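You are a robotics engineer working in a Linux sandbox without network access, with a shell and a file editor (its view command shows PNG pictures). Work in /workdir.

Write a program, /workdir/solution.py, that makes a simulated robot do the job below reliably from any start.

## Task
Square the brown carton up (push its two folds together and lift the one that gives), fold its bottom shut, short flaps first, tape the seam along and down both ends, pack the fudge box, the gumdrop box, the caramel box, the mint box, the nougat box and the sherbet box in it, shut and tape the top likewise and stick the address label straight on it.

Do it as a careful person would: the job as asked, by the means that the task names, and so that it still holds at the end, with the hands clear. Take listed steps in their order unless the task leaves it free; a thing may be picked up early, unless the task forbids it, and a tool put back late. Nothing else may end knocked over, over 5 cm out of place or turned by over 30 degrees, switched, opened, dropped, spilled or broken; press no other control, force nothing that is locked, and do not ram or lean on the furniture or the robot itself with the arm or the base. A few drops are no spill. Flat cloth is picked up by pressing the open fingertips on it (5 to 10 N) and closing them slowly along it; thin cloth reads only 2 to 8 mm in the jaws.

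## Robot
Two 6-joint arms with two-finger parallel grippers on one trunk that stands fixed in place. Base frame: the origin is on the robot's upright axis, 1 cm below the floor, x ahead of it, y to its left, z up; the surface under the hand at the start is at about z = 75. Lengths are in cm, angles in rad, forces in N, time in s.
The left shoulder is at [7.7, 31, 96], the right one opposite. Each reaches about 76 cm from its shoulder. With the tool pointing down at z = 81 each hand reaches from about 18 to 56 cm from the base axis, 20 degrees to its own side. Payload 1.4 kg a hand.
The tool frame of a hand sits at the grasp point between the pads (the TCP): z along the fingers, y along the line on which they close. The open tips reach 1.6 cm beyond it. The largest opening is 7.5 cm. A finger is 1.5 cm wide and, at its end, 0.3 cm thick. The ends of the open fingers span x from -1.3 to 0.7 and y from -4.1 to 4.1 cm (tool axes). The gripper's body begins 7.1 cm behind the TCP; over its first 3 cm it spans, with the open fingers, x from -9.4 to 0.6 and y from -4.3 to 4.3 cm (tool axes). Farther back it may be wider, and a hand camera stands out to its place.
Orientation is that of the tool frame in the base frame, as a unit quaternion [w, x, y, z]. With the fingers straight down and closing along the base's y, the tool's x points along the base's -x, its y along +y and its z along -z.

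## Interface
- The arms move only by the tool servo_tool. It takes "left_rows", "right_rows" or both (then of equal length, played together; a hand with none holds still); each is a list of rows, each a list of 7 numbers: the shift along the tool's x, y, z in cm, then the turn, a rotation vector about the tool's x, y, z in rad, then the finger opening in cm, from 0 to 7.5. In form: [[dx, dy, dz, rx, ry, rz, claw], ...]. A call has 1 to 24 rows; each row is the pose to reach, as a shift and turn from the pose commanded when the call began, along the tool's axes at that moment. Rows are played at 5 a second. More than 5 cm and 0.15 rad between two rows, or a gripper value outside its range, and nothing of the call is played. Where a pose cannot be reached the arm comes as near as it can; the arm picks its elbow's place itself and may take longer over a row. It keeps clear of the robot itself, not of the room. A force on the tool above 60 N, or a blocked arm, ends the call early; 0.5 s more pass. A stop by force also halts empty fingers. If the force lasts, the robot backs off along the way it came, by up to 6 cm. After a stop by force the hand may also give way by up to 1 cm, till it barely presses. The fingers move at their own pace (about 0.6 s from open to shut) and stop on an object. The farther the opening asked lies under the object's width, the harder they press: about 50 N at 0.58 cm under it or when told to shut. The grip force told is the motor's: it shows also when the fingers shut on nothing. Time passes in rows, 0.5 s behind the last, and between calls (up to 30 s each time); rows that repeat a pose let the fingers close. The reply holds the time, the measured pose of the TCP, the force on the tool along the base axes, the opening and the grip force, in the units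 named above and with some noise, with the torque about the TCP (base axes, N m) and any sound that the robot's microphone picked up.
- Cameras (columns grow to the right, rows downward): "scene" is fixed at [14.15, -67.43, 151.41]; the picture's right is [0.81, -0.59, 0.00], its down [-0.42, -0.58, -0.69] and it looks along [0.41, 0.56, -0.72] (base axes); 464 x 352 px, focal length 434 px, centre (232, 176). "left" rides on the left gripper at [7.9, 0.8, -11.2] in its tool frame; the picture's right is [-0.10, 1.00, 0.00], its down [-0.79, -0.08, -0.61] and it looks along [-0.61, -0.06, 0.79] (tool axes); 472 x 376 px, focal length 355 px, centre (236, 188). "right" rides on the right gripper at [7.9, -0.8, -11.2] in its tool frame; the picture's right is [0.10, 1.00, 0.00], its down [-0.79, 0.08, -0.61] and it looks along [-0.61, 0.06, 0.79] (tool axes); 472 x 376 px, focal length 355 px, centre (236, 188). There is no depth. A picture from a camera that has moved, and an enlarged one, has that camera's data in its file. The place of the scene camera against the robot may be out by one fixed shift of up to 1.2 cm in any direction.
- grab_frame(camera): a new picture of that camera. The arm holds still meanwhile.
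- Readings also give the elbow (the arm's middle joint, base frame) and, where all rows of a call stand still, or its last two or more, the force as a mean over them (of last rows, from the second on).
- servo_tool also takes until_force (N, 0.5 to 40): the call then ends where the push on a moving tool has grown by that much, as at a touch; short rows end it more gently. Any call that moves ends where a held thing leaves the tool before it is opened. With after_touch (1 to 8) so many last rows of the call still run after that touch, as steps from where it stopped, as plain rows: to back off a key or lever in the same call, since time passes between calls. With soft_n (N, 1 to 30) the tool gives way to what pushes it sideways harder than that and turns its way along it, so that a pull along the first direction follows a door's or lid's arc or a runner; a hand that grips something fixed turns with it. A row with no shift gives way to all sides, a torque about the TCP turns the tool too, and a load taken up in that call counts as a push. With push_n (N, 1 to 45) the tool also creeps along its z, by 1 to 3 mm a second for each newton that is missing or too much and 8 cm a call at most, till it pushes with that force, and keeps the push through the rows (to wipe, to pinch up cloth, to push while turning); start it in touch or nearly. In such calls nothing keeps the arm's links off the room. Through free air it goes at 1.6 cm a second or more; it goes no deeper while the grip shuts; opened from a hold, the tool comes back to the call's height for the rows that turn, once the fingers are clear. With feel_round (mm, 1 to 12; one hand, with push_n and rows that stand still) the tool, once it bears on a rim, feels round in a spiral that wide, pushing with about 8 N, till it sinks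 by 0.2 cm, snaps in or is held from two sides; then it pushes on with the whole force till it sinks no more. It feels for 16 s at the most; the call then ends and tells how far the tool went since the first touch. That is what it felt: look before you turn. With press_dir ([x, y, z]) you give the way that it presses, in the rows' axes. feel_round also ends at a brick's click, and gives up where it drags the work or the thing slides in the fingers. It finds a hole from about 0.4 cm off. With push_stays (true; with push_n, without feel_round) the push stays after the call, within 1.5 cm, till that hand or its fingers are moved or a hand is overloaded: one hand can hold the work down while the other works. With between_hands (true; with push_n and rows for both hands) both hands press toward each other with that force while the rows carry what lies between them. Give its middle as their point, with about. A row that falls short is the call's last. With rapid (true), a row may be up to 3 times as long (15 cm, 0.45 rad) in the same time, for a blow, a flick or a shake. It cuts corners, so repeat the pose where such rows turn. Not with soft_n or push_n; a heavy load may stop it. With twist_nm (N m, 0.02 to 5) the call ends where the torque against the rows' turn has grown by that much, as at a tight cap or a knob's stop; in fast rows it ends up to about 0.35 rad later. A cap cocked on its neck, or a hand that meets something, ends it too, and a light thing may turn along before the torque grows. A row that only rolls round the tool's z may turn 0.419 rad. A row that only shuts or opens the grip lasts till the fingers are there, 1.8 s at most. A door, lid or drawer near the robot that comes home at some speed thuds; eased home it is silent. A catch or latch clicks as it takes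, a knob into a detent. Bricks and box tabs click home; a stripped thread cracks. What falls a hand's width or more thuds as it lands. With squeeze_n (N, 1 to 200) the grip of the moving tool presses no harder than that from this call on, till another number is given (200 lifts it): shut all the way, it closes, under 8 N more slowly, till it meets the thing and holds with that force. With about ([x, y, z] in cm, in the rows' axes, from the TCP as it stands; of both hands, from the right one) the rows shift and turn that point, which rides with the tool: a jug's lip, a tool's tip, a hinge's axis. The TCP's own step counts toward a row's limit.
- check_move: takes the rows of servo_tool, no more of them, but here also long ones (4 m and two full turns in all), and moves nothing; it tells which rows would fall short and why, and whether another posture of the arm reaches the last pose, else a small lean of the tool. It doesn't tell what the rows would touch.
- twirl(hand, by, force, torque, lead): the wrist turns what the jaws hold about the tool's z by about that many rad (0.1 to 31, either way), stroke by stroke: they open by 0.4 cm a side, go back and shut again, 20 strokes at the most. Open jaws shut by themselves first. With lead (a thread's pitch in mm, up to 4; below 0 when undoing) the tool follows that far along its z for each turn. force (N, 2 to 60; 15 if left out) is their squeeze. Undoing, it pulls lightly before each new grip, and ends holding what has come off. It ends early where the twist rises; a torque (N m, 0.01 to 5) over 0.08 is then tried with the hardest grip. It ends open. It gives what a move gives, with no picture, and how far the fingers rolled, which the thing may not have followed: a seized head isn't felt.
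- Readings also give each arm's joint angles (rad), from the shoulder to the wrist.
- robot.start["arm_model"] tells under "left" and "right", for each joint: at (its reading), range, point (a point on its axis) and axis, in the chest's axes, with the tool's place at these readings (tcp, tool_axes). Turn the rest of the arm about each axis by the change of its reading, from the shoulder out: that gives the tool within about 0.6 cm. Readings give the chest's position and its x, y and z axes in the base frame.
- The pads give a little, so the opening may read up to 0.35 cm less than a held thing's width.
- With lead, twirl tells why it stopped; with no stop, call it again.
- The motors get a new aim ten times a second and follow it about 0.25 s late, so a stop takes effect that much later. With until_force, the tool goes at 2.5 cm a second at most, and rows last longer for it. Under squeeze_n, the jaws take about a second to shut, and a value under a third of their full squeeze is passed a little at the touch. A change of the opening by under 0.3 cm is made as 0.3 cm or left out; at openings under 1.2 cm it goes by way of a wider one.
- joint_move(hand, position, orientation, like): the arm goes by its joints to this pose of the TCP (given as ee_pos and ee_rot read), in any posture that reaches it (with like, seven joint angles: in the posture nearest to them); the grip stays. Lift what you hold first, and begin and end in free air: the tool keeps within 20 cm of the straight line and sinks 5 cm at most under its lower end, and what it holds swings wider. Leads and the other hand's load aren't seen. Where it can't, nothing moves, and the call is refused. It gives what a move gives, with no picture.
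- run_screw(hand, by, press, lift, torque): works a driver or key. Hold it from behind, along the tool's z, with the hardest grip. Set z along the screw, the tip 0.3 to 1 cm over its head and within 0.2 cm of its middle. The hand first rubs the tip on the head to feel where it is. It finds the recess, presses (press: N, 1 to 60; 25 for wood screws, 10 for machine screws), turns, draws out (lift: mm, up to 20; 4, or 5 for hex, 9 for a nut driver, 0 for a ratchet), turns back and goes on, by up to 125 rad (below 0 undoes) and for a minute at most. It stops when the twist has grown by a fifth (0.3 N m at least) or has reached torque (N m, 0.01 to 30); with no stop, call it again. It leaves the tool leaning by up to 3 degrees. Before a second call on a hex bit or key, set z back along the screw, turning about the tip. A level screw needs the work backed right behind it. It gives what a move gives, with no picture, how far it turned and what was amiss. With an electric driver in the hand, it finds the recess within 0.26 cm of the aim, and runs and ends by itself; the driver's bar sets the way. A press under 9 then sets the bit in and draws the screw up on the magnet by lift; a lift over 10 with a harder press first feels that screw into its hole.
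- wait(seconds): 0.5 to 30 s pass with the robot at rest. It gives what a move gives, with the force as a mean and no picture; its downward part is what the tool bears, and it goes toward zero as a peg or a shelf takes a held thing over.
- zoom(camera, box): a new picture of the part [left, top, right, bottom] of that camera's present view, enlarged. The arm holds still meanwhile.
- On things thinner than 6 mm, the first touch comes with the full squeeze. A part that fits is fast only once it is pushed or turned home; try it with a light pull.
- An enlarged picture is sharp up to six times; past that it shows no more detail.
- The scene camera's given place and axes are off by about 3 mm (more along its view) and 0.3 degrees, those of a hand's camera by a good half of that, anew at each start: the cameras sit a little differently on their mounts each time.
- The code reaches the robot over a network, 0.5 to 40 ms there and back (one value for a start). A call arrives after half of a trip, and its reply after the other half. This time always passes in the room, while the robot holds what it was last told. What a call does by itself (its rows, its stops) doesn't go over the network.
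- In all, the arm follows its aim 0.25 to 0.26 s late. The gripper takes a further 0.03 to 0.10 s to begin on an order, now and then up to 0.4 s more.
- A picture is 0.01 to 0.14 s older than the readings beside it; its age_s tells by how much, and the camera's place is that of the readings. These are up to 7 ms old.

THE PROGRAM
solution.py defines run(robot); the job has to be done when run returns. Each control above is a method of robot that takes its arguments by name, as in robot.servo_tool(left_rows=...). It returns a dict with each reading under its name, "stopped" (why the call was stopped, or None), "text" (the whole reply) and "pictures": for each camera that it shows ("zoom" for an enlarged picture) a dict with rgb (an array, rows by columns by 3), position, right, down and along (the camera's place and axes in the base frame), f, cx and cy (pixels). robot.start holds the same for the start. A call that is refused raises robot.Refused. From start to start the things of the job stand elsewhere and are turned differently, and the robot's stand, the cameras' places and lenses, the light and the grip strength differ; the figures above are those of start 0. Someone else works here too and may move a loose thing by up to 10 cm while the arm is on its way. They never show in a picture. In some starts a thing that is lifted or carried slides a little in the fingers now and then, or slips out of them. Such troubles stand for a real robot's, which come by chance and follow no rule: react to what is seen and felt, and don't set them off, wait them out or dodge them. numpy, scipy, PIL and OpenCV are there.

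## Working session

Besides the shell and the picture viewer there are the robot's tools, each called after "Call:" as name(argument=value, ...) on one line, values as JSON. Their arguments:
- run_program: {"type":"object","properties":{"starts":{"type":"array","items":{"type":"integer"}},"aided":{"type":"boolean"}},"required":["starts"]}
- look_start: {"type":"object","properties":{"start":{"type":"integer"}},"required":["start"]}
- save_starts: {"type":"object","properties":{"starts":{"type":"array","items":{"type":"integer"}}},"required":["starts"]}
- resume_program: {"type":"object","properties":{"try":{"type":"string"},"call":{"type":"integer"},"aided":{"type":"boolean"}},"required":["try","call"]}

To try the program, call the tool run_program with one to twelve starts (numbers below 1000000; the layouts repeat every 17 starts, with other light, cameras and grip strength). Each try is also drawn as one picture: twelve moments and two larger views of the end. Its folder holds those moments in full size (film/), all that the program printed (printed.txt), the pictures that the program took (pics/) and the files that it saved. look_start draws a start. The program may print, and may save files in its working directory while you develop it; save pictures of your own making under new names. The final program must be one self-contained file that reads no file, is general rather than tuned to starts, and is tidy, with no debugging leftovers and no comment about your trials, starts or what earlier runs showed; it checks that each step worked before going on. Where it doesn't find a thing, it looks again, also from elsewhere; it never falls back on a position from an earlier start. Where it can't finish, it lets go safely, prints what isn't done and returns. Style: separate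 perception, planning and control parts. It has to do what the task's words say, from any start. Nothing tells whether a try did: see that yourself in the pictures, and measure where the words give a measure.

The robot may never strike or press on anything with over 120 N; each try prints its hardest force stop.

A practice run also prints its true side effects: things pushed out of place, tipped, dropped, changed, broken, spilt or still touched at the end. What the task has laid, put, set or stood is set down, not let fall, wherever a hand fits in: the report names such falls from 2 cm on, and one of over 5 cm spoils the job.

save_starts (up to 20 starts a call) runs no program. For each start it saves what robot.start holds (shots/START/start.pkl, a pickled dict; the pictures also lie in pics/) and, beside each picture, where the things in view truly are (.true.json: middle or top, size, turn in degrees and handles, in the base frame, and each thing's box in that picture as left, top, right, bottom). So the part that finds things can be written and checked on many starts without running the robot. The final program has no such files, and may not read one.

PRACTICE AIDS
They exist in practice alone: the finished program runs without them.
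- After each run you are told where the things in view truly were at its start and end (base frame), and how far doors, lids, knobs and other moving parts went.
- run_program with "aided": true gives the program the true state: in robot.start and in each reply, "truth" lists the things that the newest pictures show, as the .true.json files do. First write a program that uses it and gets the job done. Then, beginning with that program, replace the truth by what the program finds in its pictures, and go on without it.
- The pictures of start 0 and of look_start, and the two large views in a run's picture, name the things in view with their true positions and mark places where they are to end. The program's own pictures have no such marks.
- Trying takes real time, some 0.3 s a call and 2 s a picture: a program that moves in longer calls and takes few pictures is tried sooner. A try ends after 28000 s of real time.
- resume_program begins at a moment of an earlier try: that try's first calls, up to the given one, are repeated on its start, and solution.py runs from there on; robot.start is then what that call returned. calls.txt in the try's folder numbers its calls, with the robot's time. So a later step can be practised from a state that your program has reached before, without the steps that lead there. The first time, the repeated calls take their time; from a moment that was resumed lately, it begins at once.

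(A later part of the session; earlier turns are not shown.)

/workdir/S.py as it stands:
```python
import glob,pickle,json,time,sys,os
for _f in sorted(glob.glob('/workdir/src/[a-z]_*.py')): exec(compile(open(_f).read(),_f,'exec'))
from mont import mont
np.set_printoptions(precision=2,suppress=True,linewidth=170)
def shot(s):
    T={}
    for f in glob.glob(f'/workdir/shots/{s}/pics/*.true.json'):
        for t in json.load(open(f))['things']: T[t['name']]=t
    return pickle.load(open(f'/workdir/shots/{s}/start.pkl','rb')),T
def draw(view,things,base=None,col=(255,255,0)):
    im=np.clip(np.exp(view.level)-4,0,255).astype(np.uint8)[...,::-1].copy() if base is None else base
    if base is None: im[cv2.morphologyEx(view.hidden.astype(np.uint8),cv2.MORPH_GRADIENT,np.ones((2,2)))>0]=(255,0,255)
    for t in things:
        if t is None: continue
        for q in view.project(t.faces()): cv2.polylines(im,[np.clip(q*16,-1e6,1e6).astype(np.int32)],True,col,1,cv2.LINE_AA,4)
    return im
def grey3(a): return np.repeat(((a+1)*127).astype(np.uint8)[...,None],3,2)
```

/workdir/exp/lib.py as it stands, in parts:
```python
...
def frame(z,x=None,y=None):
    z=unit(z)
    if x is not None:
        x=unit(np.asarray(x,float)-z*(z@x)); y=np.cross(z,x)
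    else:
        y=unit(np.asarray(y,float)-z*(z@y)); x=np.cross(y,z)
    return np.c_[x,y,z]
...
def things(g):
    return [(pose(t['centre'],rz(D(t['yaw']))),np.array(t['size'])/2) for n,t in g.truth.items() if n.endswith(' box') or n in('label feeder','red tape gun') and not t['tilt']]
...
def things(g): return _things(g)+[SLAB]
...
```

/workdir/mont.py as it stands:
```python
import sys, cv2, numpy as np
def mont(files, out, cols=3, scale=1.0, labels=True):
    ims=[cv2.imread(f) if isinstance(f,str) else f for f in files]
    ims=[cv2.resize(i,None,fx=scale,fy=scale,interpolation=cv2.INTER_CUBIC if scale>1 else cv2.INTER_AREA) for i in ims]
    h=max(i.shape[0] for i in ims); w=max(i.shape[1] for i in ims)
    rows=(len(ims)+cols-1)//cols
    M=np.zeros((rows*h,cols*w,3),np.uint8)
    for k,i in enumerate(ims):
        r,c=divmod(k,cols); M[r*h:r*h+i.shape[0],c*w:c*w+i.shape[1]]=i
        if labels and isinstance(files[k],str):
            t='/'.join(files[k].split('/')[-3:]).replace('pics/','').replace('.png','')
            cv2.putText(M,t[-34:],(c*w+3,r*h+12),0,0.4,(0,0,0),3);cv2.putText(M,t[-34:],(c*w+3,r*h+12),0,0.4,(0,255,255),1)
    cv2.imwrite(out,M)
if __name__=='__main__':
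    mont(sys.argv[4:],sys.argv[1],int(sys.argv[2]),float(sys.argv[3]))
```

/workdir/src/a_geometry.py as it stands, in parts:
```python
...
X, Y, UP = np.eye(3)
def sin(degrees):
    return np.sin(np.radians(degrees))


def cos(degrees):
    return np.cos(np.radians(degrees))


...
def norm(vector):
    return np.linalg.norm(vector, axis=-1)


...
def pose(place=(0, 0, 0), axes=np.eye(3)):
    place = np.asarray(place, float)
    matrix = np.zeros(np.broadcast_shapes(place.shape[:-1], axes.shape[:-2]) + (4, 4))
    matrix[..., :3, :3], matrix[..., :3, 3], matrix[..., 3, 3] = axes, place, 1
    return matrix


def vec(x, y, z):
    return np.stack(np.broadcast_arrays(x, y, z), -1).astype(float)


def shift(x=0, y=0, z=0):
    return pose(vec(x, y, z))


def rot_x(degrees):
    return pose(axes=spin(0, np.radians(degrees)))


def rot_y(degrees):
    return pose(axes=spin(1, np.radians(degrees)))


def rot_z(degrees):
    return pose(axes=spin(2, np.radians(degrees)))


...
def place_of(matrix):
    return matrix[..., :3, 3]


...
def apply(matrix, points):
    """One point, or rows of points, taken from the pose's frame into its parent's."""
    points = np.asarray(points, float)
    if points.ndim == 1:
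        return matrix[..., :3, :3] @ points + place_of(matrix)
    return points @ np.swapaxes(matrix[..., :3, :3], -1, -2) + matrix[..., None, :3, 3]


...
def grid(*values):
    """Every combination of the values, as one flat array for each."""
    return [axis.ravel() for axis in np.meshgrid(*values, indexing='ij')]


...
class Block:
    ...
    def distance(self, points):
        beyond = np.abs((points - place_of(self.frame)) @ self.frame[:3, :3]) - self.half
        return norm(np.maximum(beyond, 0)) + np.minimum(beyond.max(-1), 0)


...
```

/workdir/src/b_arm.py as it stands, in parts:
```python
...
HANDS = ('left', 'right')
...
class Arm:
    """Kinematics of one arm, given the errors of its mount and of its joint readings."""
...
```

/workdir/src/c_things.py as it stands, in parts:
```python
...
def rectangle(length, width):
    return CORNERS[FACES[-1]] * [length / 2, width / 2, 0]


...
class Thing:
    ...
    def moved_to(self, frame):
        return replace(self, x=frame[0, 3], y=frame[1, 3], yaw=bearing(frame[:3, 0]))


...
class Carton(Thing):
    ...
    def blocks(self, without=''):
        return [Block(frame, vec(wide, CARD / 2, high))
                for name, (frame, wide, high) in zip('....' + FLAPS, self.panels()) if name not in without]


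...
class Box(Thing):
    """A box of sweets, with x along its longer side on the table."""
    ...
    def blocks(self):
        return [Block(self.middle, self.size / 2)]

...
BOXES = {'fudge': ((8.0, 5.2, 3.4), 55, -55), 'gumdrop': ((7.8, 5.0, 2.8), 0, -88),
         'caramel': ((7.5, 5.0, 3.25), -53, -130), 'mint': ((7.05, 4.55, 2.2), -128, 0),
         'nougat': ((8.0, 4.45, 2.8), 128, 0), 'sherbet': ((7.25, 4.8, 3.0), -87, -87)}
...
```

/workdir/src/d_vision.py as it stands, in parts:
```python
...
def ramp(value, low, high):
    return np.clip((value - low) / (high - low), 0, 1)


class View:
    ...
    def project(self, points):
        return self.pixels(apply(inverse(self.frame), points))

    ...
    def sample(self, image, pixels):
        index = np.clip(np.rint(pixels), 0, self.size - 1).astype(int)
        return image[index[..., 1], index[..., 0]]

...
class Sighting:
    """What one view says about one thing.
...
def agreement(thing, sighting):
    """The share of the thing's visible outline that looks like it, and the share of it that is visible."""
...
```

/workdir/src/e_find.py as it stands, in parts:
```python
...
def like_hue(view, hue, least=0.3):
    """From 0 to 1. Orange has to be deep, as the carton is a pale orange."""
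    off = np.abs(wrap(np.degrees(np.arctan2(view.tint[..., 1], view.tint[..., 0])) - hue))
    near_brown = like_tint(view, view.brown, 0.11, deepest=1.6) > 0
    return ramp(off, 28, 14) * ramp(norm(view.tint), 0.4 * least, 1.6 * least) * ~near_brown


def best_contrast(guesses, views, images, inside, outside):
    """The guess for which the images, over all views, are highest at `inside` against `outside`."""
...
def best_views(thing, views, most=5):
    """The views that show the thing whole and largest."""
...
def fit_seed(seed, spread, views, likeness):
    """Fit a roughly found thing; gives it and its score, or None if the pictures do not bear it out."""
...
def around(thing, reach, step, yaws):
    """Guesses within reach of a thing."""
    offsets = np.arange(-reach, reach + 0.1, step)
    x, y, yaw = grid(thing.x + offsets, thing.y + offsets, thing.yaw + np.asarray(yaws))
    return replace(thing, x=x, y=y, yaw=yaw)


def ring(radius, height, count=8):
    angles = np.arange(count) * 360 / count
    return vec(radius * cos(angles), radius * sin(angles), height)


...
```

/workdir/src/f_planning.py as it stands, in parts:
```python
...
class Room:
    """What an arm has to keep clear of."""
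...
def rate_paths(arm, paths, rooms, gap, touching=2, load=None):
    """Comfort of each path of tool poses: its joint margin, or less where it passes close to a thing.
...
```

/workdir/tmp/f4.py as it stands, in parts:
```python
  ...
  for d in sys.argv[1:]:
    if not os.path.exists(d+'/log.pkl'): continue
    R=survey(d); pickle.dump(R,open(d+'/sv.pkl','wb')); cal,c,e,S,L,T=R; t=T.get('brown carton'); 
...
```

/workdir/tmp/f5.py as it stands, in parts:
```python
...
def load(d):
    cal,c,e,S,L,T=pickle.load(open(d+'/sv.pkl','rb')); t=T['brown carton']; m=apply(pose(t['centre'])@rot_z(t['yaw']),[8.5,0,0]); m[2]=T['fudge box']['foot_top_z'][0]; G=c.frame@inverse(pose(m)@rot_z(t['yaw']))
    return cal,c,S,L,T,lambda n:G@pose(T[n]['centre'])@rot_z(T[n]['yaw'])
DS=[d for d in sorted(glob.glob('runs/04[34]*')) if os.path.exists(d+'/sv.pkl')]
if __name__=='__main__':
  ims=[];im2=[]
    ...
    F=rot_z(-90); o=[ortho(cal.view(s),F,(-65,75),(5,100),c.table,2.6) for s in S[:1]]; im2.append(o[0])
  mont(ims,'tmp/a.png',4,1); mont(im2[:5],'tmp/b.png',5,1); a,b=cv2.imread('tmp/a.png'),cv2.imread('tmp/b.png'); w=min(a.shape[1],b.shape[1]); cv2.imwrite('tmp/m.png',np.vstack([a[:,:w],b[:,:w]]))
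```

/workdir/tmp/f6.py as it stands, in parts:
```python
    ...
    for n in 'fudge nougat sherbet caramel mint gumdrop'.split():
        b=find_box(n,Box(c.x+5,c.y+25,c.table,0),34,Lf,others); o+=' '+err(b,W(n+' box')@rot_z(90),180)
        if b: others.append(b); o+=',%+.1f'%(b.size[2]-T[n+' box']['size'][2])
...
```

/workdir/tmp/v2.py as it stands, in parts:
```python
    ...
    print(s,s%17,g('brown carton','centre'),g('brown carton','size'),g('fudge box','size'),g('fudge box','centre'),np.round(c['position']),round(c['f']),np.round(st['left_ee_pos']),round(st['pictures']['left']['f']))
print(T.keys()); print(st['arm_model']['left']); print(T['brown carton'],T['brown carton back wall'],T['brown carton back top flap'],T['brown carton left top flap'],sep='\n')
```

View /workdir/start0/pics/000_scene.png

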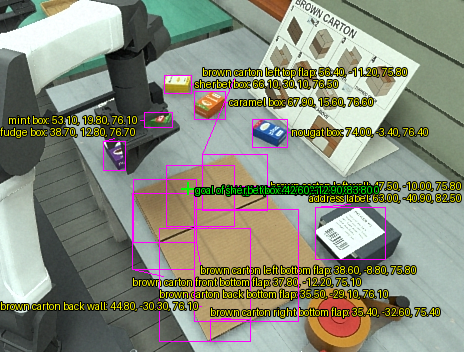

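```bash
cd /workdir && ls exp; for f in e14 tape e15 e16 e21; do echo "## $f"; cat exp/$f.py; done
```

```text
d1.py
e1.py
e10.py
e11.py
e12.py
e13.py
e14.py
e15.py
e16.py
e17.py
e18.py
e19.py
e2.py
e20.py
e21.py
e3.py
e4.py
e5.py
e6.py
e7.py
e8.py
e9.py
lib.py
tape.py
## e14
def run(robot):
    g=Rig(robot,'/workdir/runs/028_start13/m1.pkl'); zt=73.1; H=18.75
    c,ex,ef=work(g.mem['K'],zt); k=(c,ex,ef,H); box=env(g)+kboxes(*k,N=0,F=0)
    g.move(**{h:shifted(g.cmd[h],5*UP+2*SG[h]*ex) for h in SIDES},gl=4)
    goto(g,'right',pose([30,-35,99],down(0,D(30))),box,zt)
    for n,psi,s,sg in (('N',55,-9,1),('F',45,-7,-1)):
        F=lambda b:pinchpose(*k,n,b,7.6,s,psi,sg)
        goto(g,'left',F(0)@pose([0,0,-5]),box,zt); g.move(left=F(0)); g.move(gl=0); g.pic('scene'); kshow(g,'pinch')
        for b in (6,12,20,35,52): g.move(left=F(b),step=1,turn=.08); kshow(g,b); g.show('left')
        g.call('wait',seconds=3); g.move(left=F(28),step=1); g.move(gl=4); g.move(left=F(28)@pose([0,0,-5]))
        g.pic('scene'); c,ex,ef=work(kshow(g,'off'),zt); k=(c,ex,ef,H); box=env(g)+kboxes(*k,N=28,F=28*(n=='F'))
    g.move(gl=0); g.mark('m1')
    bs=[10,35,55,72,90]; path={}
    for h,n in (('left','F'),('right','N')):
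        C=[onflap(*k,n,b,6.8,SG[h]*max(0,b-55)/12) for b in bs]
        path[h]=poke(h,[p for p,_ in C],[kboxes(*k,N=max(b,28),F=max(b,28)) for b in bs],zt)
        path[h]=[pushed(h,T,m*f) for T,(_,m),f in zip(path[h],C,(0,1,4,5,7))]
    for h in SIDES[::-1]: goto(g,h,path[h][0],box,zt)
    for i in range(1,5): g.move(**{h:path[h][i] for h in SIDES},step=1); kshow(g,bs[i])
    g.call('wait',seconds=6)
    g.move(**{h:[path[h][3],path[h][2],path[h][1]] for h in SIDES},step=1.5); g.pic('scene'); c,ex,ef=work(kshow(g,'rest'),zt); k=(c,ex,ef,H); box=env(g)+kboxes(*k,N=50,F=50)
    goto(g,'right',pose([30,-35,99],down(0,D(30))),box,zt)
    hold=attip(c+(H+.35)*UP-7*ex,frame(ex*np.sin(D(30))-UP*np.cos(D(30)),y=ef))
    g.move(left=shifted(g.cmd['left'],4*UP),gl=7.5); goto(g,'left',shifted(hold,7*UP),box,zt)
    g.move(left=[shifted(hold,4*UP),pushed('left',shifted(hold,2*UP),-8*UP),pushed('left',hold,-16*UP)],step=1); g.show('left'); g.look(c+20*UP,50); kshow(g,'hold')
    g.mark('m2')
    box=kboxes(*k); G=fetchgun(g,box,zt); g.mem['G']=G; g.mem['hold']=hold
    g.pic('scene'); c,ex,ef=work(kshow(g),zt)
    goto(g,'right',guncmd(gunpose(c+18*ex+15*UP,-ex,D(-100)),G),box+env(g,False),zt,gunload(G),step=3); g.look(c+12*ex+20*UP,50); gunshow(g)
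    g.mark('m3'); g.dump()
## tape
class Taper:
    def __init__(s,g,zt,H,k=None):
        s.g=g; s.H=H; s.G=g.mem['G']; s.c,s.ex,s.ef=k or g.mem.get('k') or work(g.mem['K'],zt); g.mem['k']=(s.c,s.ex,s.ef); s.seen=set(g.truth)
    def rep(s,tag):
        g=s.g; W=g.meas('right')@inv(s.G); A=np.c_[s.ex,s.ef,UP].T; P=A@(app(W,ROLLER)-s.c)-[0,0,s.H]; R=W[:3,:3]; K=ktruth(g); f=lambda n:g.truth['brown carton '+n]['now']
        e='bottom' if s.H>15 else 'top'
        print(tag,P.round(1),'t%.0f g%.0f'%(np.degrees(R[2,2]),np.degrees(np.arctan2(R[2,0],R[2,1]))),'F',(A@g.force('right')).round(0),'K',(A@(K[:3,3]-s.c)).round(1),'%.0f %.0f'%(f(f'front {e} flap'),f(f'back {e} flap')),g.extra(),[t for n,t in g.fresh.items() if n not in s.seen and 'carton' not in n] or ''); s.seen.update(g.fresh)
    def T(s,x,z,gam,Fx=0,Fz=0): return guncmd(gunpose(s.c+x*s.ex+(s.H+z)*UP,-s.ex,D(gam)),s.G,Fx*s.ex+Fz*UP)
    def go(s,*ways,step=1):
        s.g.move(right=[s.T(*w) for w in ways],step=step,turn=.08); s.rep(ways[-1])
    def look(s,x,z,size=30): s.g.look(s.c+x*s.ex+(s.H+z)*UP,size)
    def at(s): return np.c_[s.ex,s.ef,UP].T@(app(s.g.meas('right')@inv(s.G),ROLLER)-s.c)-[0,0,s.H]
## e15
def run(robot):
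    g=Rig(robot,'/workdir/runs/030_start13/m3.pkl'); zt=73.1; H=18.75; t=Taper(g,zt,H); go=t.go; c=t.c
    go((16,-6,-105),(13.6,-6,-105),(13.6,-6,-105,-5),(13.6,-4,-105,-5,1),(13.6,-.5,-105,-5,1))
    for z in np.arange(-.1,3,.4):
        g.move(right=t.T(13.6,z,-105,-5,1))
        if t.at()[0]<11.5: break
    t.rep(round(z,1)); s=t.at()[0]
    go((s,1.5,-100,0,-9),(s-1.5,1.5,-95,-1,-9)); s=t.at()[0]
    hold=g.mem['hold']; g.move(left=[hold,shifted(hold,5*UP)],step=1.5); t.rep('holder off')
    goto(g,'left',pose([25,32,99],down(0,D(20))),kboxes(t.c,t.ex,t.ef,H)+env(g,False),zt)
    for d in (1,2,3):
        go((s,1.5,-90),(s,3,-90),(s-d,3,-90),(s-d,1.5,-90),(s-d,1.5,-90,0,-9),(s-d-1.5,1.5,-90,-1,-9)); s=t.at()[0]
    for F in (3,4.5,6):
        go((s,1.5,-90,0,-F),(s-2,1.5,-90,-.5,-F)); s=t.at()[0]
    go((s,4,-90)); go((s,7,-90));go((s,10,-90)); go((s,14,-90)); t.look(0,-2,36); g.dump()
## e16
def run(robot):
    g=Rig(robot,'/workdir/runs/030_start13/m3.pkl'); zt=73.1; H=18.75; t=Taper(g,zt,H); g.n=200
    g.cmd['right']=t.T(-11.6786,14,-90); g.cmd['left']=pose([25,32,99],down(0,D(20))); g.grip={'left':7.5,'right':0}
    G=g.mem['G']; W=pose([32.4,-51.7,zt+2.9],rz(D(75))); box=kboxes(t.c,t.ex,t.ef,H)+env(g,False)
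    goto(g,'right',guncmd(shifted(W,12*UP),G),box,zt,gunload(G),step=3); g.move(right=[guncmd(shifted(W,2*UP),G),W@G],step=1); g.move(gr=6); g.move(right=shifted(g.cmd['right'],12*UP))
    g.move(gl=0,gr=0); g.pic('scene'); K=kshow(g); g.mark('m1')
    c,ex,ef=work(K,zt); box=kboxes(c,ex,ef,H)+env(g)
    P=lambda h,f,z,out=0:c+SG[h]*(12.35+out)*ex+f*ef+z*UP
    wall=[(pose(c+15*UP,np.c_[ex,ef,UP]),np.array([12.35,30,15]))]
    R={}
    for h in SIDES:
        pts=np.array([P(h,f,z) for f,z in ((-5,10.5),(-9,17),(5,13),(-3,4),(5,9))]); C=_c[:30000]
        q,m=vik(h,pts[:,None]-C@TIP,C[None]); k=np.where(m.min(0)>.1)[0]; B,r=vballs(h,q[:,k],0); keep=np.ones(len(r),bool); keep[[23,28]]=False
        d=clearance(B[...,keep,:],r[keep],wall,zt).min(0); sc=np.minimum(m.min(0)[k],.3)*4+np.minimum(d,.4)*4+C[k][:,:,2]@(-SG[h]*ex); i=sc.argmax(); R[h]=C[k[i]]
        print(h,m.min(0)[k[i]],d[i],np.c_[ex,ef,UP].T@R[h])
    g.mem['R']=R
    T=lambda h,f,z,F=0,out=0:pushed(h,attip(P(h,f,z,out),R[h]),-SG[h]*F*ex)
    def mv(*ways,**k): g.move(**{h:[T(h,*w) for w in ways] for h in SIDES},step=1,**k); kshow(g,np.round(ways[-1],1)); print('   ',*[np.round(np.c_[ex,ef,UP].T@(app(g.meas(h),TIP)-c),1) for h in SIDES])
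    for h in SIDES: goto(g,h,T(h,-5,10.5,0,3),box,zt)
    mv((-5,10.5,0,0),(-5,10.5,12)); g.look(c+10*UP,60)
    L=17.2; arc=lambda ph,e,L=L,a0=52.4:(e+L*np.sin(D(ph-a0)),L*np.cos(D(ph-a0)),12)
    mv((-7,13,12)); mv((-9,15.5,12)); e=-9+np.sqrt(L*L-15.5**2)-.0
    for ph in (40,52,65,78,90): mv(arc(ph,e,L-.3))
    g.look(c+10*UP,60); mv((*arc(90,e,L-.3)[:2],0,2)); g.pic('scene'); g.mark('m2'); g.dump()
## e21
def run(robot):
    g=Rig(robot,'/workdir/runs/040_start13/m1.pkl'); zt=73.1; H=18.75; c,ex,ef=work(g.mem['K'],zt); k=(c,ex,ef,H); box=env(g)+kboxes(*k,L=64,R=64,N=0,F=0)
    sole=lambda z,be=43:attip(c-6*ex+(-1.7+.2*max(z,0))*ef+(H+z)*UP,rot(ex,D(max(0,z)*1.3))@rz(D(-8))@frame(-ex*np.sin(D(be))-UP*np.cos(D(be)),x=-ex))
    goto(g,'right',sole(8,22),box,zt); g.settle('right',sole(8,22),1); off=g.cmd['right'][:3,3]-sole(8,22)[:3,3]; g.move(right=sole(4,33))
    for z,be in ((1,43),(-.5,43),(-1.5,43)):
        g.move(right=pushed('right',shifted(sole(z,be),off),-5*UP),step=1.5); g.pic('scene'); kshow(g,(z,be)); g.show('right')
    g.look(c+20*UP,50)
    F=lambda b,r=7.4:pinchpose(*k,'F',b,r,-10,65,-1)
    g.move(left=F(0)); g.move(gl=0); g.move(left=[F(b) for b in (12,24,36,50)],step=1,turn=.08); kshow(g,'F50'); assert g.truth['brown carton back bottom flap']['now']>35
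    g.move(right=[sole(4,30),sole(9,15)],step=2); kshow(g,'sole off')
    bs=(35,55,72,90); C=[onflap(*k,'F',b,6.3,4) for b in bs]
    R=choose('right',[p for p,_ in C],[kboxes(*k,F=max(b,48),N=0) for b in bs],zt,other=oth(g,'right'),pref=lambda C:-.2*C[:,2,2])
    P=[pushed('right',attip(p,R),n*f) for (p,n),f in zip(C,(0,1,4,10))]
    goto(g,'right',P[0],env(g)+kboxes(*k,F=48,N=0),zt); g.move(right=P[1],step=1); g.move(gl=4); g.move(left=F(50)@pose([0,0,-5])); kshow(g,'handed')
    g.move(right=P[2:],step=1); g.pic('scene'); c,ex,ef=work(kshow(g,'F down'),zt); k=(c,ex,ef,H); g.look(c+20*UP,50)
    N=lambda b,r=7.4:pinchpose(*k,'N',b,r,-8,50,1); box=env(g)+kboxes(*k,N=0)
    goto(g,'left',N(0)@pose([0,0,-4]),box,zt); g.move(left=N(0)); g.move(gl=0); g.move(left=[N(b) for b in (12,24,36,50)],step=1,turn=.08); kshow(g,'N50'); g.call('wait',seconds=3)
    g.move(left=N(30),step=1); g.move(gl=4); g.move(left=N(30)@pose([0,0,-5])); g.move(gl=0); kshow(g,'N free')
    bs=(12,40,65,90); C=[onflap(*k,'N',b,6.3,-6) for b in bs]
    R=choose('left',[p for p,_ in C],[kboxes(*k,N=max(b,30)) for b in bs],zt,other=oth(g,'left'),pref=lambda C:-.2*C[:,2,2])
    Q=[pushed('left',attip(p,R),n*f) for (p,n),f in zip(C,(0,2,4,8))]
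    goto(g,'left',Q[0],env(g)+kboxes(*k,N=30),zt); g.move(left=Q[1:],step=1); kshow(g,'N down'); g.call('wait',seconds=5); g.look(c+20*UP,50)
    g.move(left=Q[2::-1],right=P[2::-1],step=1.5); g.pic('scene'); kshow(g,'rest'); g.mark('m2'); g.dump()
```

```bash
cd /workdir && export PYTHONPATH=$PYTHONPATH:. ; cat > tmp/lay.py <<'E'
from S import *
ims=[]
cols=dict(fudge=(120,0,120),gumdrop=(0,0,220),caramel=(0,130,255),mint=(0,160,0),nougat=(200,60,0),sherbet=(0,200,220))
for s in range(17):
    T={}
    for k in (s,s+17,s+34):
        if os.path.exists(f'shots/{k}'): T.update(shot(k)[1])
    for d in glob.glob('runs/04[34]*'):
        if os.path.exists(d+'/log.pkl') and int(d.split('start')[1])%17==s: T.update(pickle.load(open(d+'/log.pkl','rb'))['truth'])
    im=np.full((200,290,3),255,np.uint8); P=lambda p:np.stack([(62-p[...,1])*2,(98-p[...,0])*2],-1).astype(np.int32)
    for x in range(0,100,10):
        for y in range(-80,61,10): cv2.circle(im,P(vec(x,y,0)).tolist(),1 if (x,y)!=(40,-10) else 3,(150,150,150),-1)
    for y in (30,-30): cv2.circle(im,P(vec(6,y,0)).tolist(),5,(0,0,0),-1); cv2.circle(im,P(vec(6,y,0)).tolist(),138,(200,200,200),1)
    for n,t in T.items():
        if n.endswith(('flap','wall')): continue
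        F=pose(t['centre'])@rot_z(t['yaw']); sz=t['size'][:2]
        if n=='brown carton': F=F@shift(8.5); sz=(41,27)
        cv2.polylines(im,[P(apply(F,rectangle(*sz)))],True,cols.get(n.split()[0],(0,0,0)),2 if n.endswith('box') else 1)
    cv2.putText(im,str(s),(3,14),0,.5,(0,0,255)); im[0]=im[:,0]=0; ims.append(im)
mont(ims,'tmp/m.png',5,1)
E
python3 tmp/lay.py
```

```text
Traceback (most recent call last):
  File "/workdir/tmp/lay.py", line 16, in <module>
    F=pose(t['centre'])@rot_z(t['yaw']); sz=t['size'][:2]
           ~^^^^^^^^^^
KeyError: 'centre'
```

View /workdir/tmp/m.png

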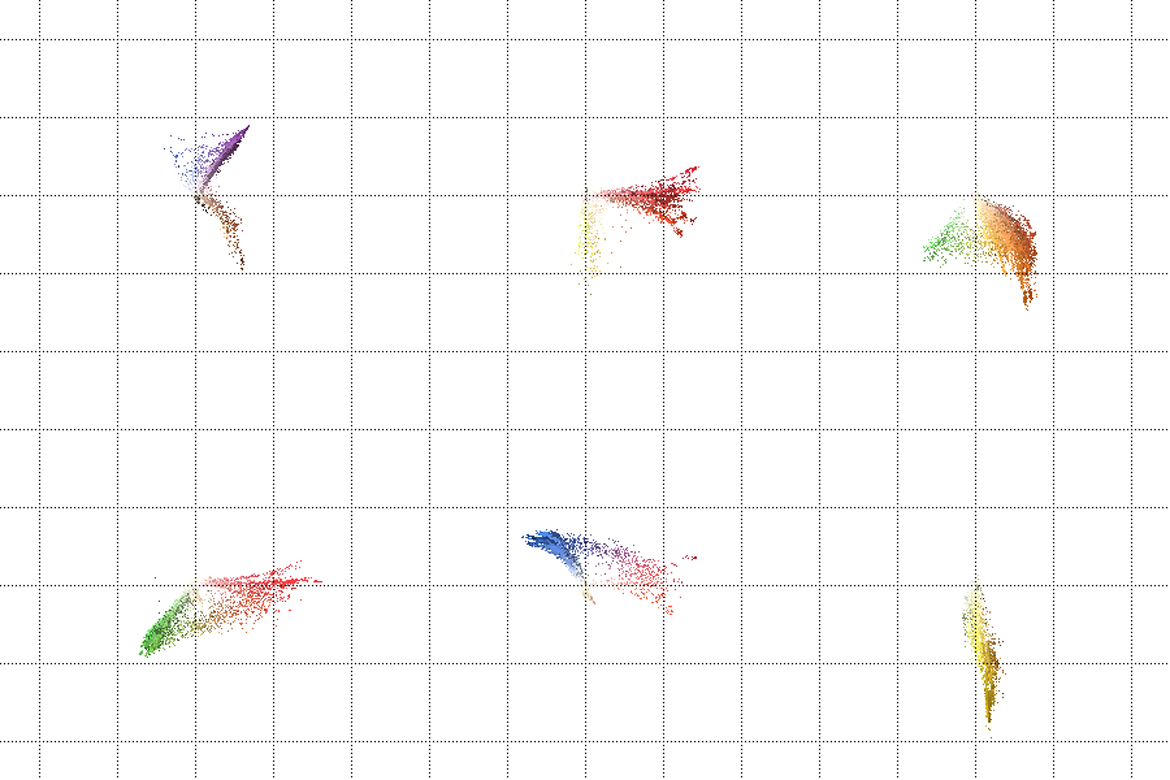

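```bash
cd /workdir && export PYTHONPATH=$PYTHONPATH:. ; sed -i "s/if n.endswith(('flap','wall')): continue/if n.endswith(('flap','wall')) or 'centre' not in t: continue/" tmp/lay.py; python3 tmp/lay.py
```

```text
(no output)
```

View /workdir/tmp/m.png

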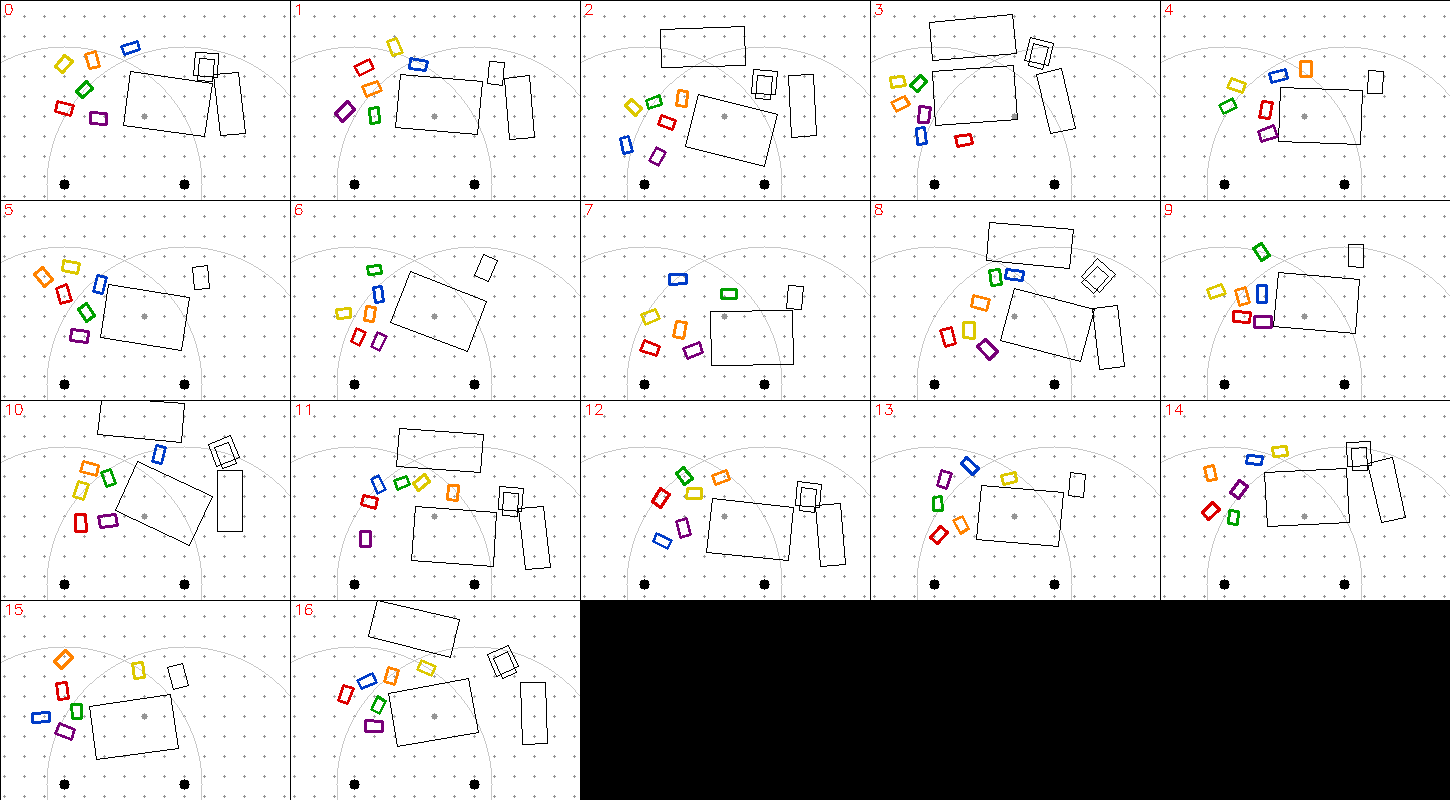

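```bash
cd /workdir && export PYTHONPATH=$PYTHONPATH:. ; cat > tmp/f7.py <<'E'
from tmp.f5 import *
ims=[]
for d,ns in (('runs/043_start0',['fudge']),('runs/044_start14',['fudge','caramel']),('runs/044_start25',['gumdrop']),('runs/044_start27',['nougat'])):
    cal,c,S,L,T,W=load(d); V=[cal.view(s) for s in S[1:] if s.camera!='right']; print(d,{k:np.r_[v[0],v[1],v[2]].round(2) for k,v in cal.colours.items()})
    for n in ns:
        shape,hue,band=BOXES[n]; b=Box(0,0,c.table,0,shape=shape).moved_to(W(n+' box')@rot_z(90)); row=[]
        for view in best_views(b,V):
            coloured = np.maximum(like_hue(view, hue), like_hue(view, band))
            white = ramp(view.light - view.table_light, 0.1, 0.25) * (norm(view.tint) < 0.25)
            lk=np.where(coloured > 0.5, 2 * coloured - 1, (2 * coloured - 1) * (1 - white)); sg=Sighting(view,lk)
            u=view.project(b.place+1.5*UP); k=view.focal/norm(place_of(view.frame)-b.place)*8; M=np.float32([[70/k,0,70-u[0]*70/k],[0,70/k,70-u[1]*70/k]])
            row+=[cv2.warpAffine(draw(view,[b]),M,(140,140)),cv2.warpAffine(grey3(sg.likeness),M,(140,140))]; print(np.round(agreement(b,sg),2),end='')
        print(); ims+=row+[np.zeros((140,140,3),np.uint8)]*(10-len(row))
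mont(ims,'tmp/m.png',10,1)
E
python3 tmp/f7.py
```

```text
runs/043_start0 {'left': array([ 0.01,  0.03,  0.2 , -0.27,  5.2 ], dtype=float32), 'right': array([-0.05,  0.03,  0.21, -0.26,  5.08], dtype=float32), 'scene': array([-0.1 , -0.03,  0.23, -0.31,  5.24], dtype=float32)}
[0.46 0.69][0.63 0.84][0.62 0.84]
runs/044_start14 {'left': array([-0.02, -0.2 ,  0.18, -0.4 ,  5.37], dtype=float32), 'right': array([ 0.06, -0.11,  0.18, -0.32,  5.19], dtype=float32), 'scene': array([ 0.01, -0.1 ,  0.17, -0.35,  5.35], dtype=float32)}
[0.32 1.  ][0.47 1.  ][0.54 1.  ][0.54 1.  ][0.14 0.87]
[0.59 1.  ][0.58 1.  ]
runs/044_start25 {'left': array([-0.06, -0.06,  0.17, -0.28,  5.22], dtype=float32), 'right': array([-0.05,  0.02,  0.2 , -0.32,  5.08], dtype=float32), 'scene': array([ 0.02,  0.08,  0.16, -0.29,  5.15], dtype=float32)}
[0.85 0.25]
runs/044_start27 {'left': array([ 0.07,  0.03,  0.16, -0.28,  5.35], dtype=float32), 'right': array([ 0.07, -0.07,  0.19, -0.31,  5.17], dtype=float32), 'scene': array([ 0.06, -0.01,  0.17, -0.33,  5.14], dtype=float32)}
[0.68 1.  ][0.66 1.  ][0.58 1.  ][0.57 1.  ][0.58 1.  ]
```

View /workdir/tmp/m.png

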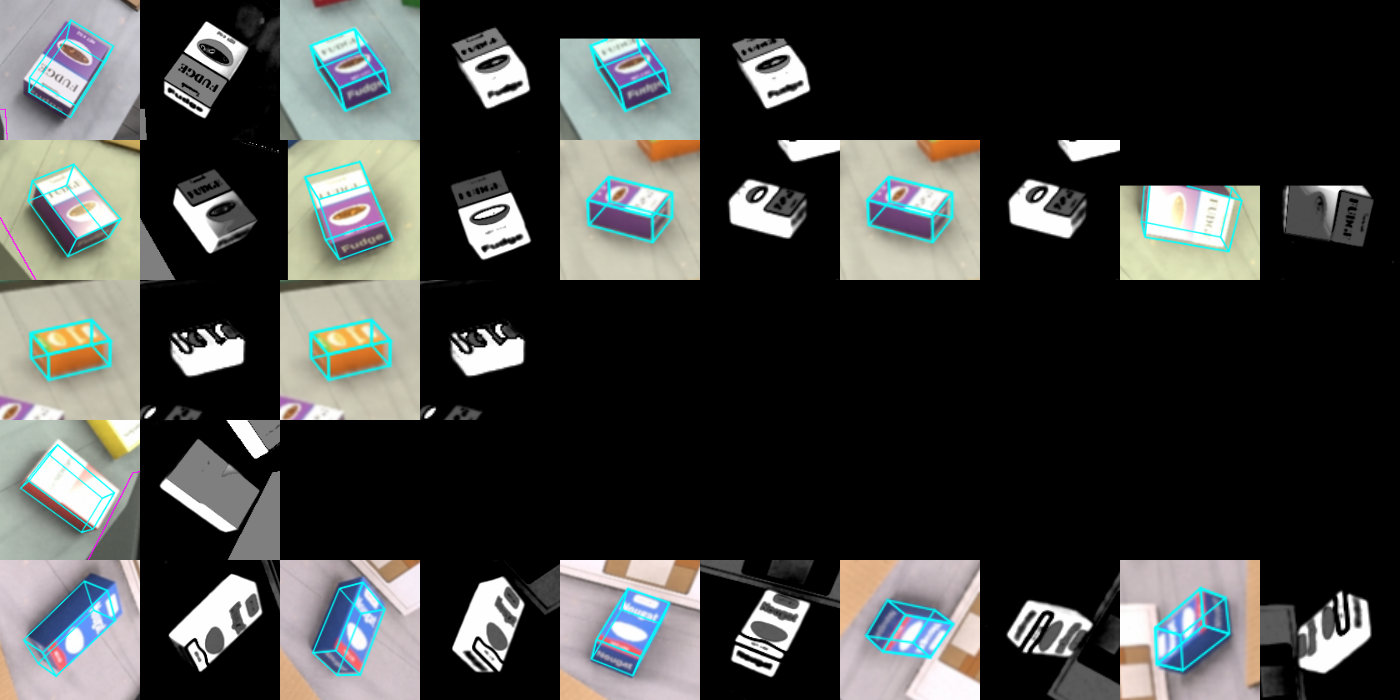

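```bash
cd /workdir && export PYTHONPATH=$PYTHONPATH:. ; cat > ed.py <<'E'
"""rep(file, old, new) / redef(file, name, text): edit helpers"""
import re,glob
def _f(f): return glob.glob(f'/workdir/src/{f}*.py')[0] if '/' not in f else f
def rep(f,a,b):
    f=_f(f); s=open(f).read(); assert s.count(a)==1,(f,s.count(a),a[:70]); open(f,'w').write(s.replace(a,b))
def redef(f,name,text):
    f=_f(f); L=open(f).read().split('\n'); I=[i for i,l in enumerate(L) if re.match(rf'\s*(def|class) {name}\b',l)]; assert len(I)==1,(f,name,I); i=I[0]
    ind=len(L[i])-len(L[i].lstrip()); j=i+1
    while j<len(L) and (not L[j].strip() or len(L[j])-len(L[j].lstrip())>ind): j+=1
    if text.strip():
        while not L[j-1].strip(): j-=1
    L[i:j]=text.strip('\n').split('\n') if text.strip() else []; open(f,'w').write('\n'.join(L))
def add(f,text,method=False):
    f=_f(f); s=open(f).read().rstrip('\n'); open(f,'w').write(s+('\n\n' if method else '\n\n\n')+text.strip('\n')+'\n\n\n')
E
cat > show <<'E'
#!/usr/bin/env python3
import sys,re,glob
for name in sys.argv[1:]:
  for f in sorted(glob.glob('/workdir/src/*.py')):
    L=open(f).read().split('\n')
    for i,l in enumerate(L):
        if re.match(rf'\s*(def|class) {name}\b',l):
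            ind=len(l)-len(l.lstrip()); j=i+1
            while j<len(L) and (not L[j].strip() or len(L[j])-len(L[j].lstrip())>ind): j+=1
            print('#',f[13:]); print('\n'.join(L[i:j]).rstrip())
E
chmod +x show
python3 - <<'E'
from ed import *
redef('e_','find_box','''
def like_box(view, name, place):
    """Likeness to the box's two colours or, less so, to its white; the print on it is filled in."""
    _, hue, band_hue = BOXES[name]
    table_light = np.percentile(view.sample(view.light, view.project(place + ring(7.5, 0, 24))), 60)
    white = ramp(view.light - table_light, 0.03, 0.13) * (norm(view.tint) < 0.25)
    likeness = np.maximum.reduce([like_hue(view, hue), like_hue(view, band_hue), 0.7 * white])
    size = int(0.5 * view.focal / norm(place_of(view.frame) - place)) * 2 + 1
    return 2 * cv2.morphologyEx(likeness, cv2.MORPH_CLOSE, cv2.getStructuringElement(cv2.MORPH_ELLIPSE, (size, size))) - 1


def find_box(name, expected, reach, views, others):
    """The named box within reach of where it is expected, but not on one of the other things."""
    shape, hue, _ = BOXES[name]
    guesses = around(expected, reach, 1, [0])
    free = np.all([block.distance(guesses.place + UP) > 1.2 for thing in others for block in thing.blocks()], 0)
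    if not free.any():
        return None
    guesses = replace(guesses, x=guesses.x[free], y=guesses.y[free], yaw=expected.yaw)
    seed, contrast = best_contrast(guesses, views, [like_hue(view, hue) for view in views],
                                   np.vstack([ring(1.3, 2), ring(2.6, 1.5)]), ring(6.5, 2, 16))
    if contrast < 0.1:
        return None
    best, best_score = None, 0
    for order in ((0, 1, 2), (0, 2, 1), (1, 2, 0)):
        box, score = fit_seed(replace(seed, scale=1., shape=tuple(shape[index] for index in order)),
                              dict(x=1.2, y=1.2, yaw=50, scale=0.05), views,
                              lambda view: like_box(view, name, seed.place))
        if score > 1.1 * best_score:
            best, best_score = box, score
    return best
''')
E
sed -i '/E=\[find_edge/,$d' tmp/f6.py; python3 tmp/f6.py | cut -d'|' -f2
cat > tmp/g1.py <<'E'
from S import *
def layout(s):
    T={}
    for k in (s,s+17,s+34):
        if os.path.exists(f'shots/{k}'): T.update(shot(k)[1])
    for d in glob.glob('runs/04[34]*'):
        if os.path.exists(d+'/log.pkl') and int(d.split('start')[1])%17==s: T.update(pickle.load(open(d+'/log.pkl','rb'))['truth'])
    return T
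if __name__=='__main__':
  print({k:v for k,v in layout(0)['brown carton back top flap'].items() if k in('range','now','kind','limits')},layout(0)['brown carton back top flap'].keys())
  al,pi,fl,ro,sk=grid([-2.5,-1,0,1,2.5],range(-80,81,10),[0,180],[0,-10,10],[0,-12,12,-24,24])
  for s in range(17):
    T=layout(s); zt=T['brown carton']['foot_top_z'][0]; B={n:Box(*T[n+' box']['centre'][:2],zt,T[n+' box']['yaw']+90,shape=tuple(np.array(T[n+' box']['size'])[[1,0,2]])) for n in BOXES if n+' box' in T}; o=[]
    for n,b in B.items():
        G=b.frame@shift(al,0,.5+1.6*cos(pi)+1.3*abs(sin(pi))+4*abs(sin(ro)))@rot_z(fl+sk)@rot_x(ro)@rot_y(180+pi); room=Room(zt,tuple(k.blocks()[0] for m,k in B.items() if m!=n))
        r={h:rate_paths(Arm(h),np.stack([shift(z=5)@G,G],1),room,7.5,4) for h in HANDS}; plain=(ro==0)&(sk==0)
        if r['left'][plain].max()<.1: o.append(f"{n}({b.x:.0f},{b.y:.0f}) "+' '.join(f"{h[0]}{r[h][plain].max():.2f}/{r[h].max():.2f}" for h in HANDS).replace('-inf','-'))
    print(s,' | '.join(o))
E
python3 tmp/g1.py
```

```text
 0.3,-0.4,-1,-0.0 -0.0,0.4,-0,+0.0 0.1,-0.9,3,+0.1 0.6,0.4,1,-0.1 -0.1,-0.6,0,-0.0 0.3,-0.3,1,+0.0 2 8
 0.1,-0.3,0,-0.0 0.2,-0.2,0,-0.1 -0.3,-0.1,-1,+0.1 -0.2,-0.0,0,+0.0 0.0,0.3,1,+0.0 -0.3,0.1,-2,+0.1 2 9
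 -0.2,-0.2,1,-0.0 0.3,0.3,-1,-0.0 0.2,0.2,-0,-0.0 -0.1,0.3,0,-0.0 0.0,-0.2,-2,-0.0 -1.3,0.0,55,+4.1 2 12
 0.5,-0.2,0,+0.0 -0.6,-0.2,-0,-0.0 0.0,-0.0,4,-0.0 -0.2,-0.1,-0,+0.0 0.0,0.4,-1,-0.0 0.2,0.0,2,+0.0 1 8
 -0.4,0.0,1,-0.1 0.2,0.0,0,-0.1 -0.3,0.0,0,-0.0 -0.2,0.4,1,-0.0 -0.1,0.1,-0,-0.0 -0.2,0.1,0,+0.1 2 9
 -0.3,0.2,1,-0.0 -0.1,0.1,2,+0.0 -0.1,-0.1,0,-0.0 0.1,0.1,-1,-0.0 -0.3,0.1,-0,-0.0 0.0,-0.2,1,+0.1 1 9
 0.1,0.1,1,+0.0 0.1,0.0,-1,-0.0 -0.2,0.3,0,-0.0 -0.0,0.2,-1,-0.1 -0.1,-0.1,-1,-0.1 0.0,-0.3,-0,+0.0 2 9
 -0.2,0.2,3,-0.1 0.5,0.1,-0,+0.0 -0.1,0.1,1,+0.1 0.0,0.2,0,-0.0 -0.2,-0.1,-1,+0.0 0.2,0.1,1,+0.0 2 9
 0.0,0.0,1,+0.0 -0.2,0.2,1,-0.0 -0.3,-0.2,2,-0.0 0.0,0.3,1,+0.0 0.1,0.2,0,+0.0 0.0,0.1,1,-0.0 2 11
{'now': 0.0} dict_keys(['name', 'centre', 'handles', 'moves', 'axis', 'pivot', 'now', 'shut_open'])
0 nougat(74,-3) l-/- r-/-
1 nougat(66,-2) l-/0.11 r-/0.35 | sherbet(74,10) l-/0.11 r-/-
2 
3 sherbet(57,48) l0.06/0.35 r-/-
4 caramel(64,-11) l-/0.11 r0.35/0.35
5 sherbet(65,27) l-/0.35 r-/-
6 mint(63,20) l-/0.35 r-/-
7 
8 nougat(60,-10) l-/0.13 r0.19/0.35
9 mint(72,11) l-/0.11 r-/-
10 caramel(64,17) l-/0.29 r-/- | nougat(71,-18) l-/- r0.35/0.35
11 caramel(52,-20) l-/0.35 r0.35/0.35
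12 caramel(59,-8) l-/0.22 r-/0.35
13 nougat(65,12) l-/0.35 r-/0.11
14 nougat(68,15) l-/0.11 r-/- | sherbet(72,2) l-/- r-/-
15 sherbet(63,-7) l-/0.31 r0.35/0.35
16 sherbet(64,-6) l-/- r0.25/0.35
```

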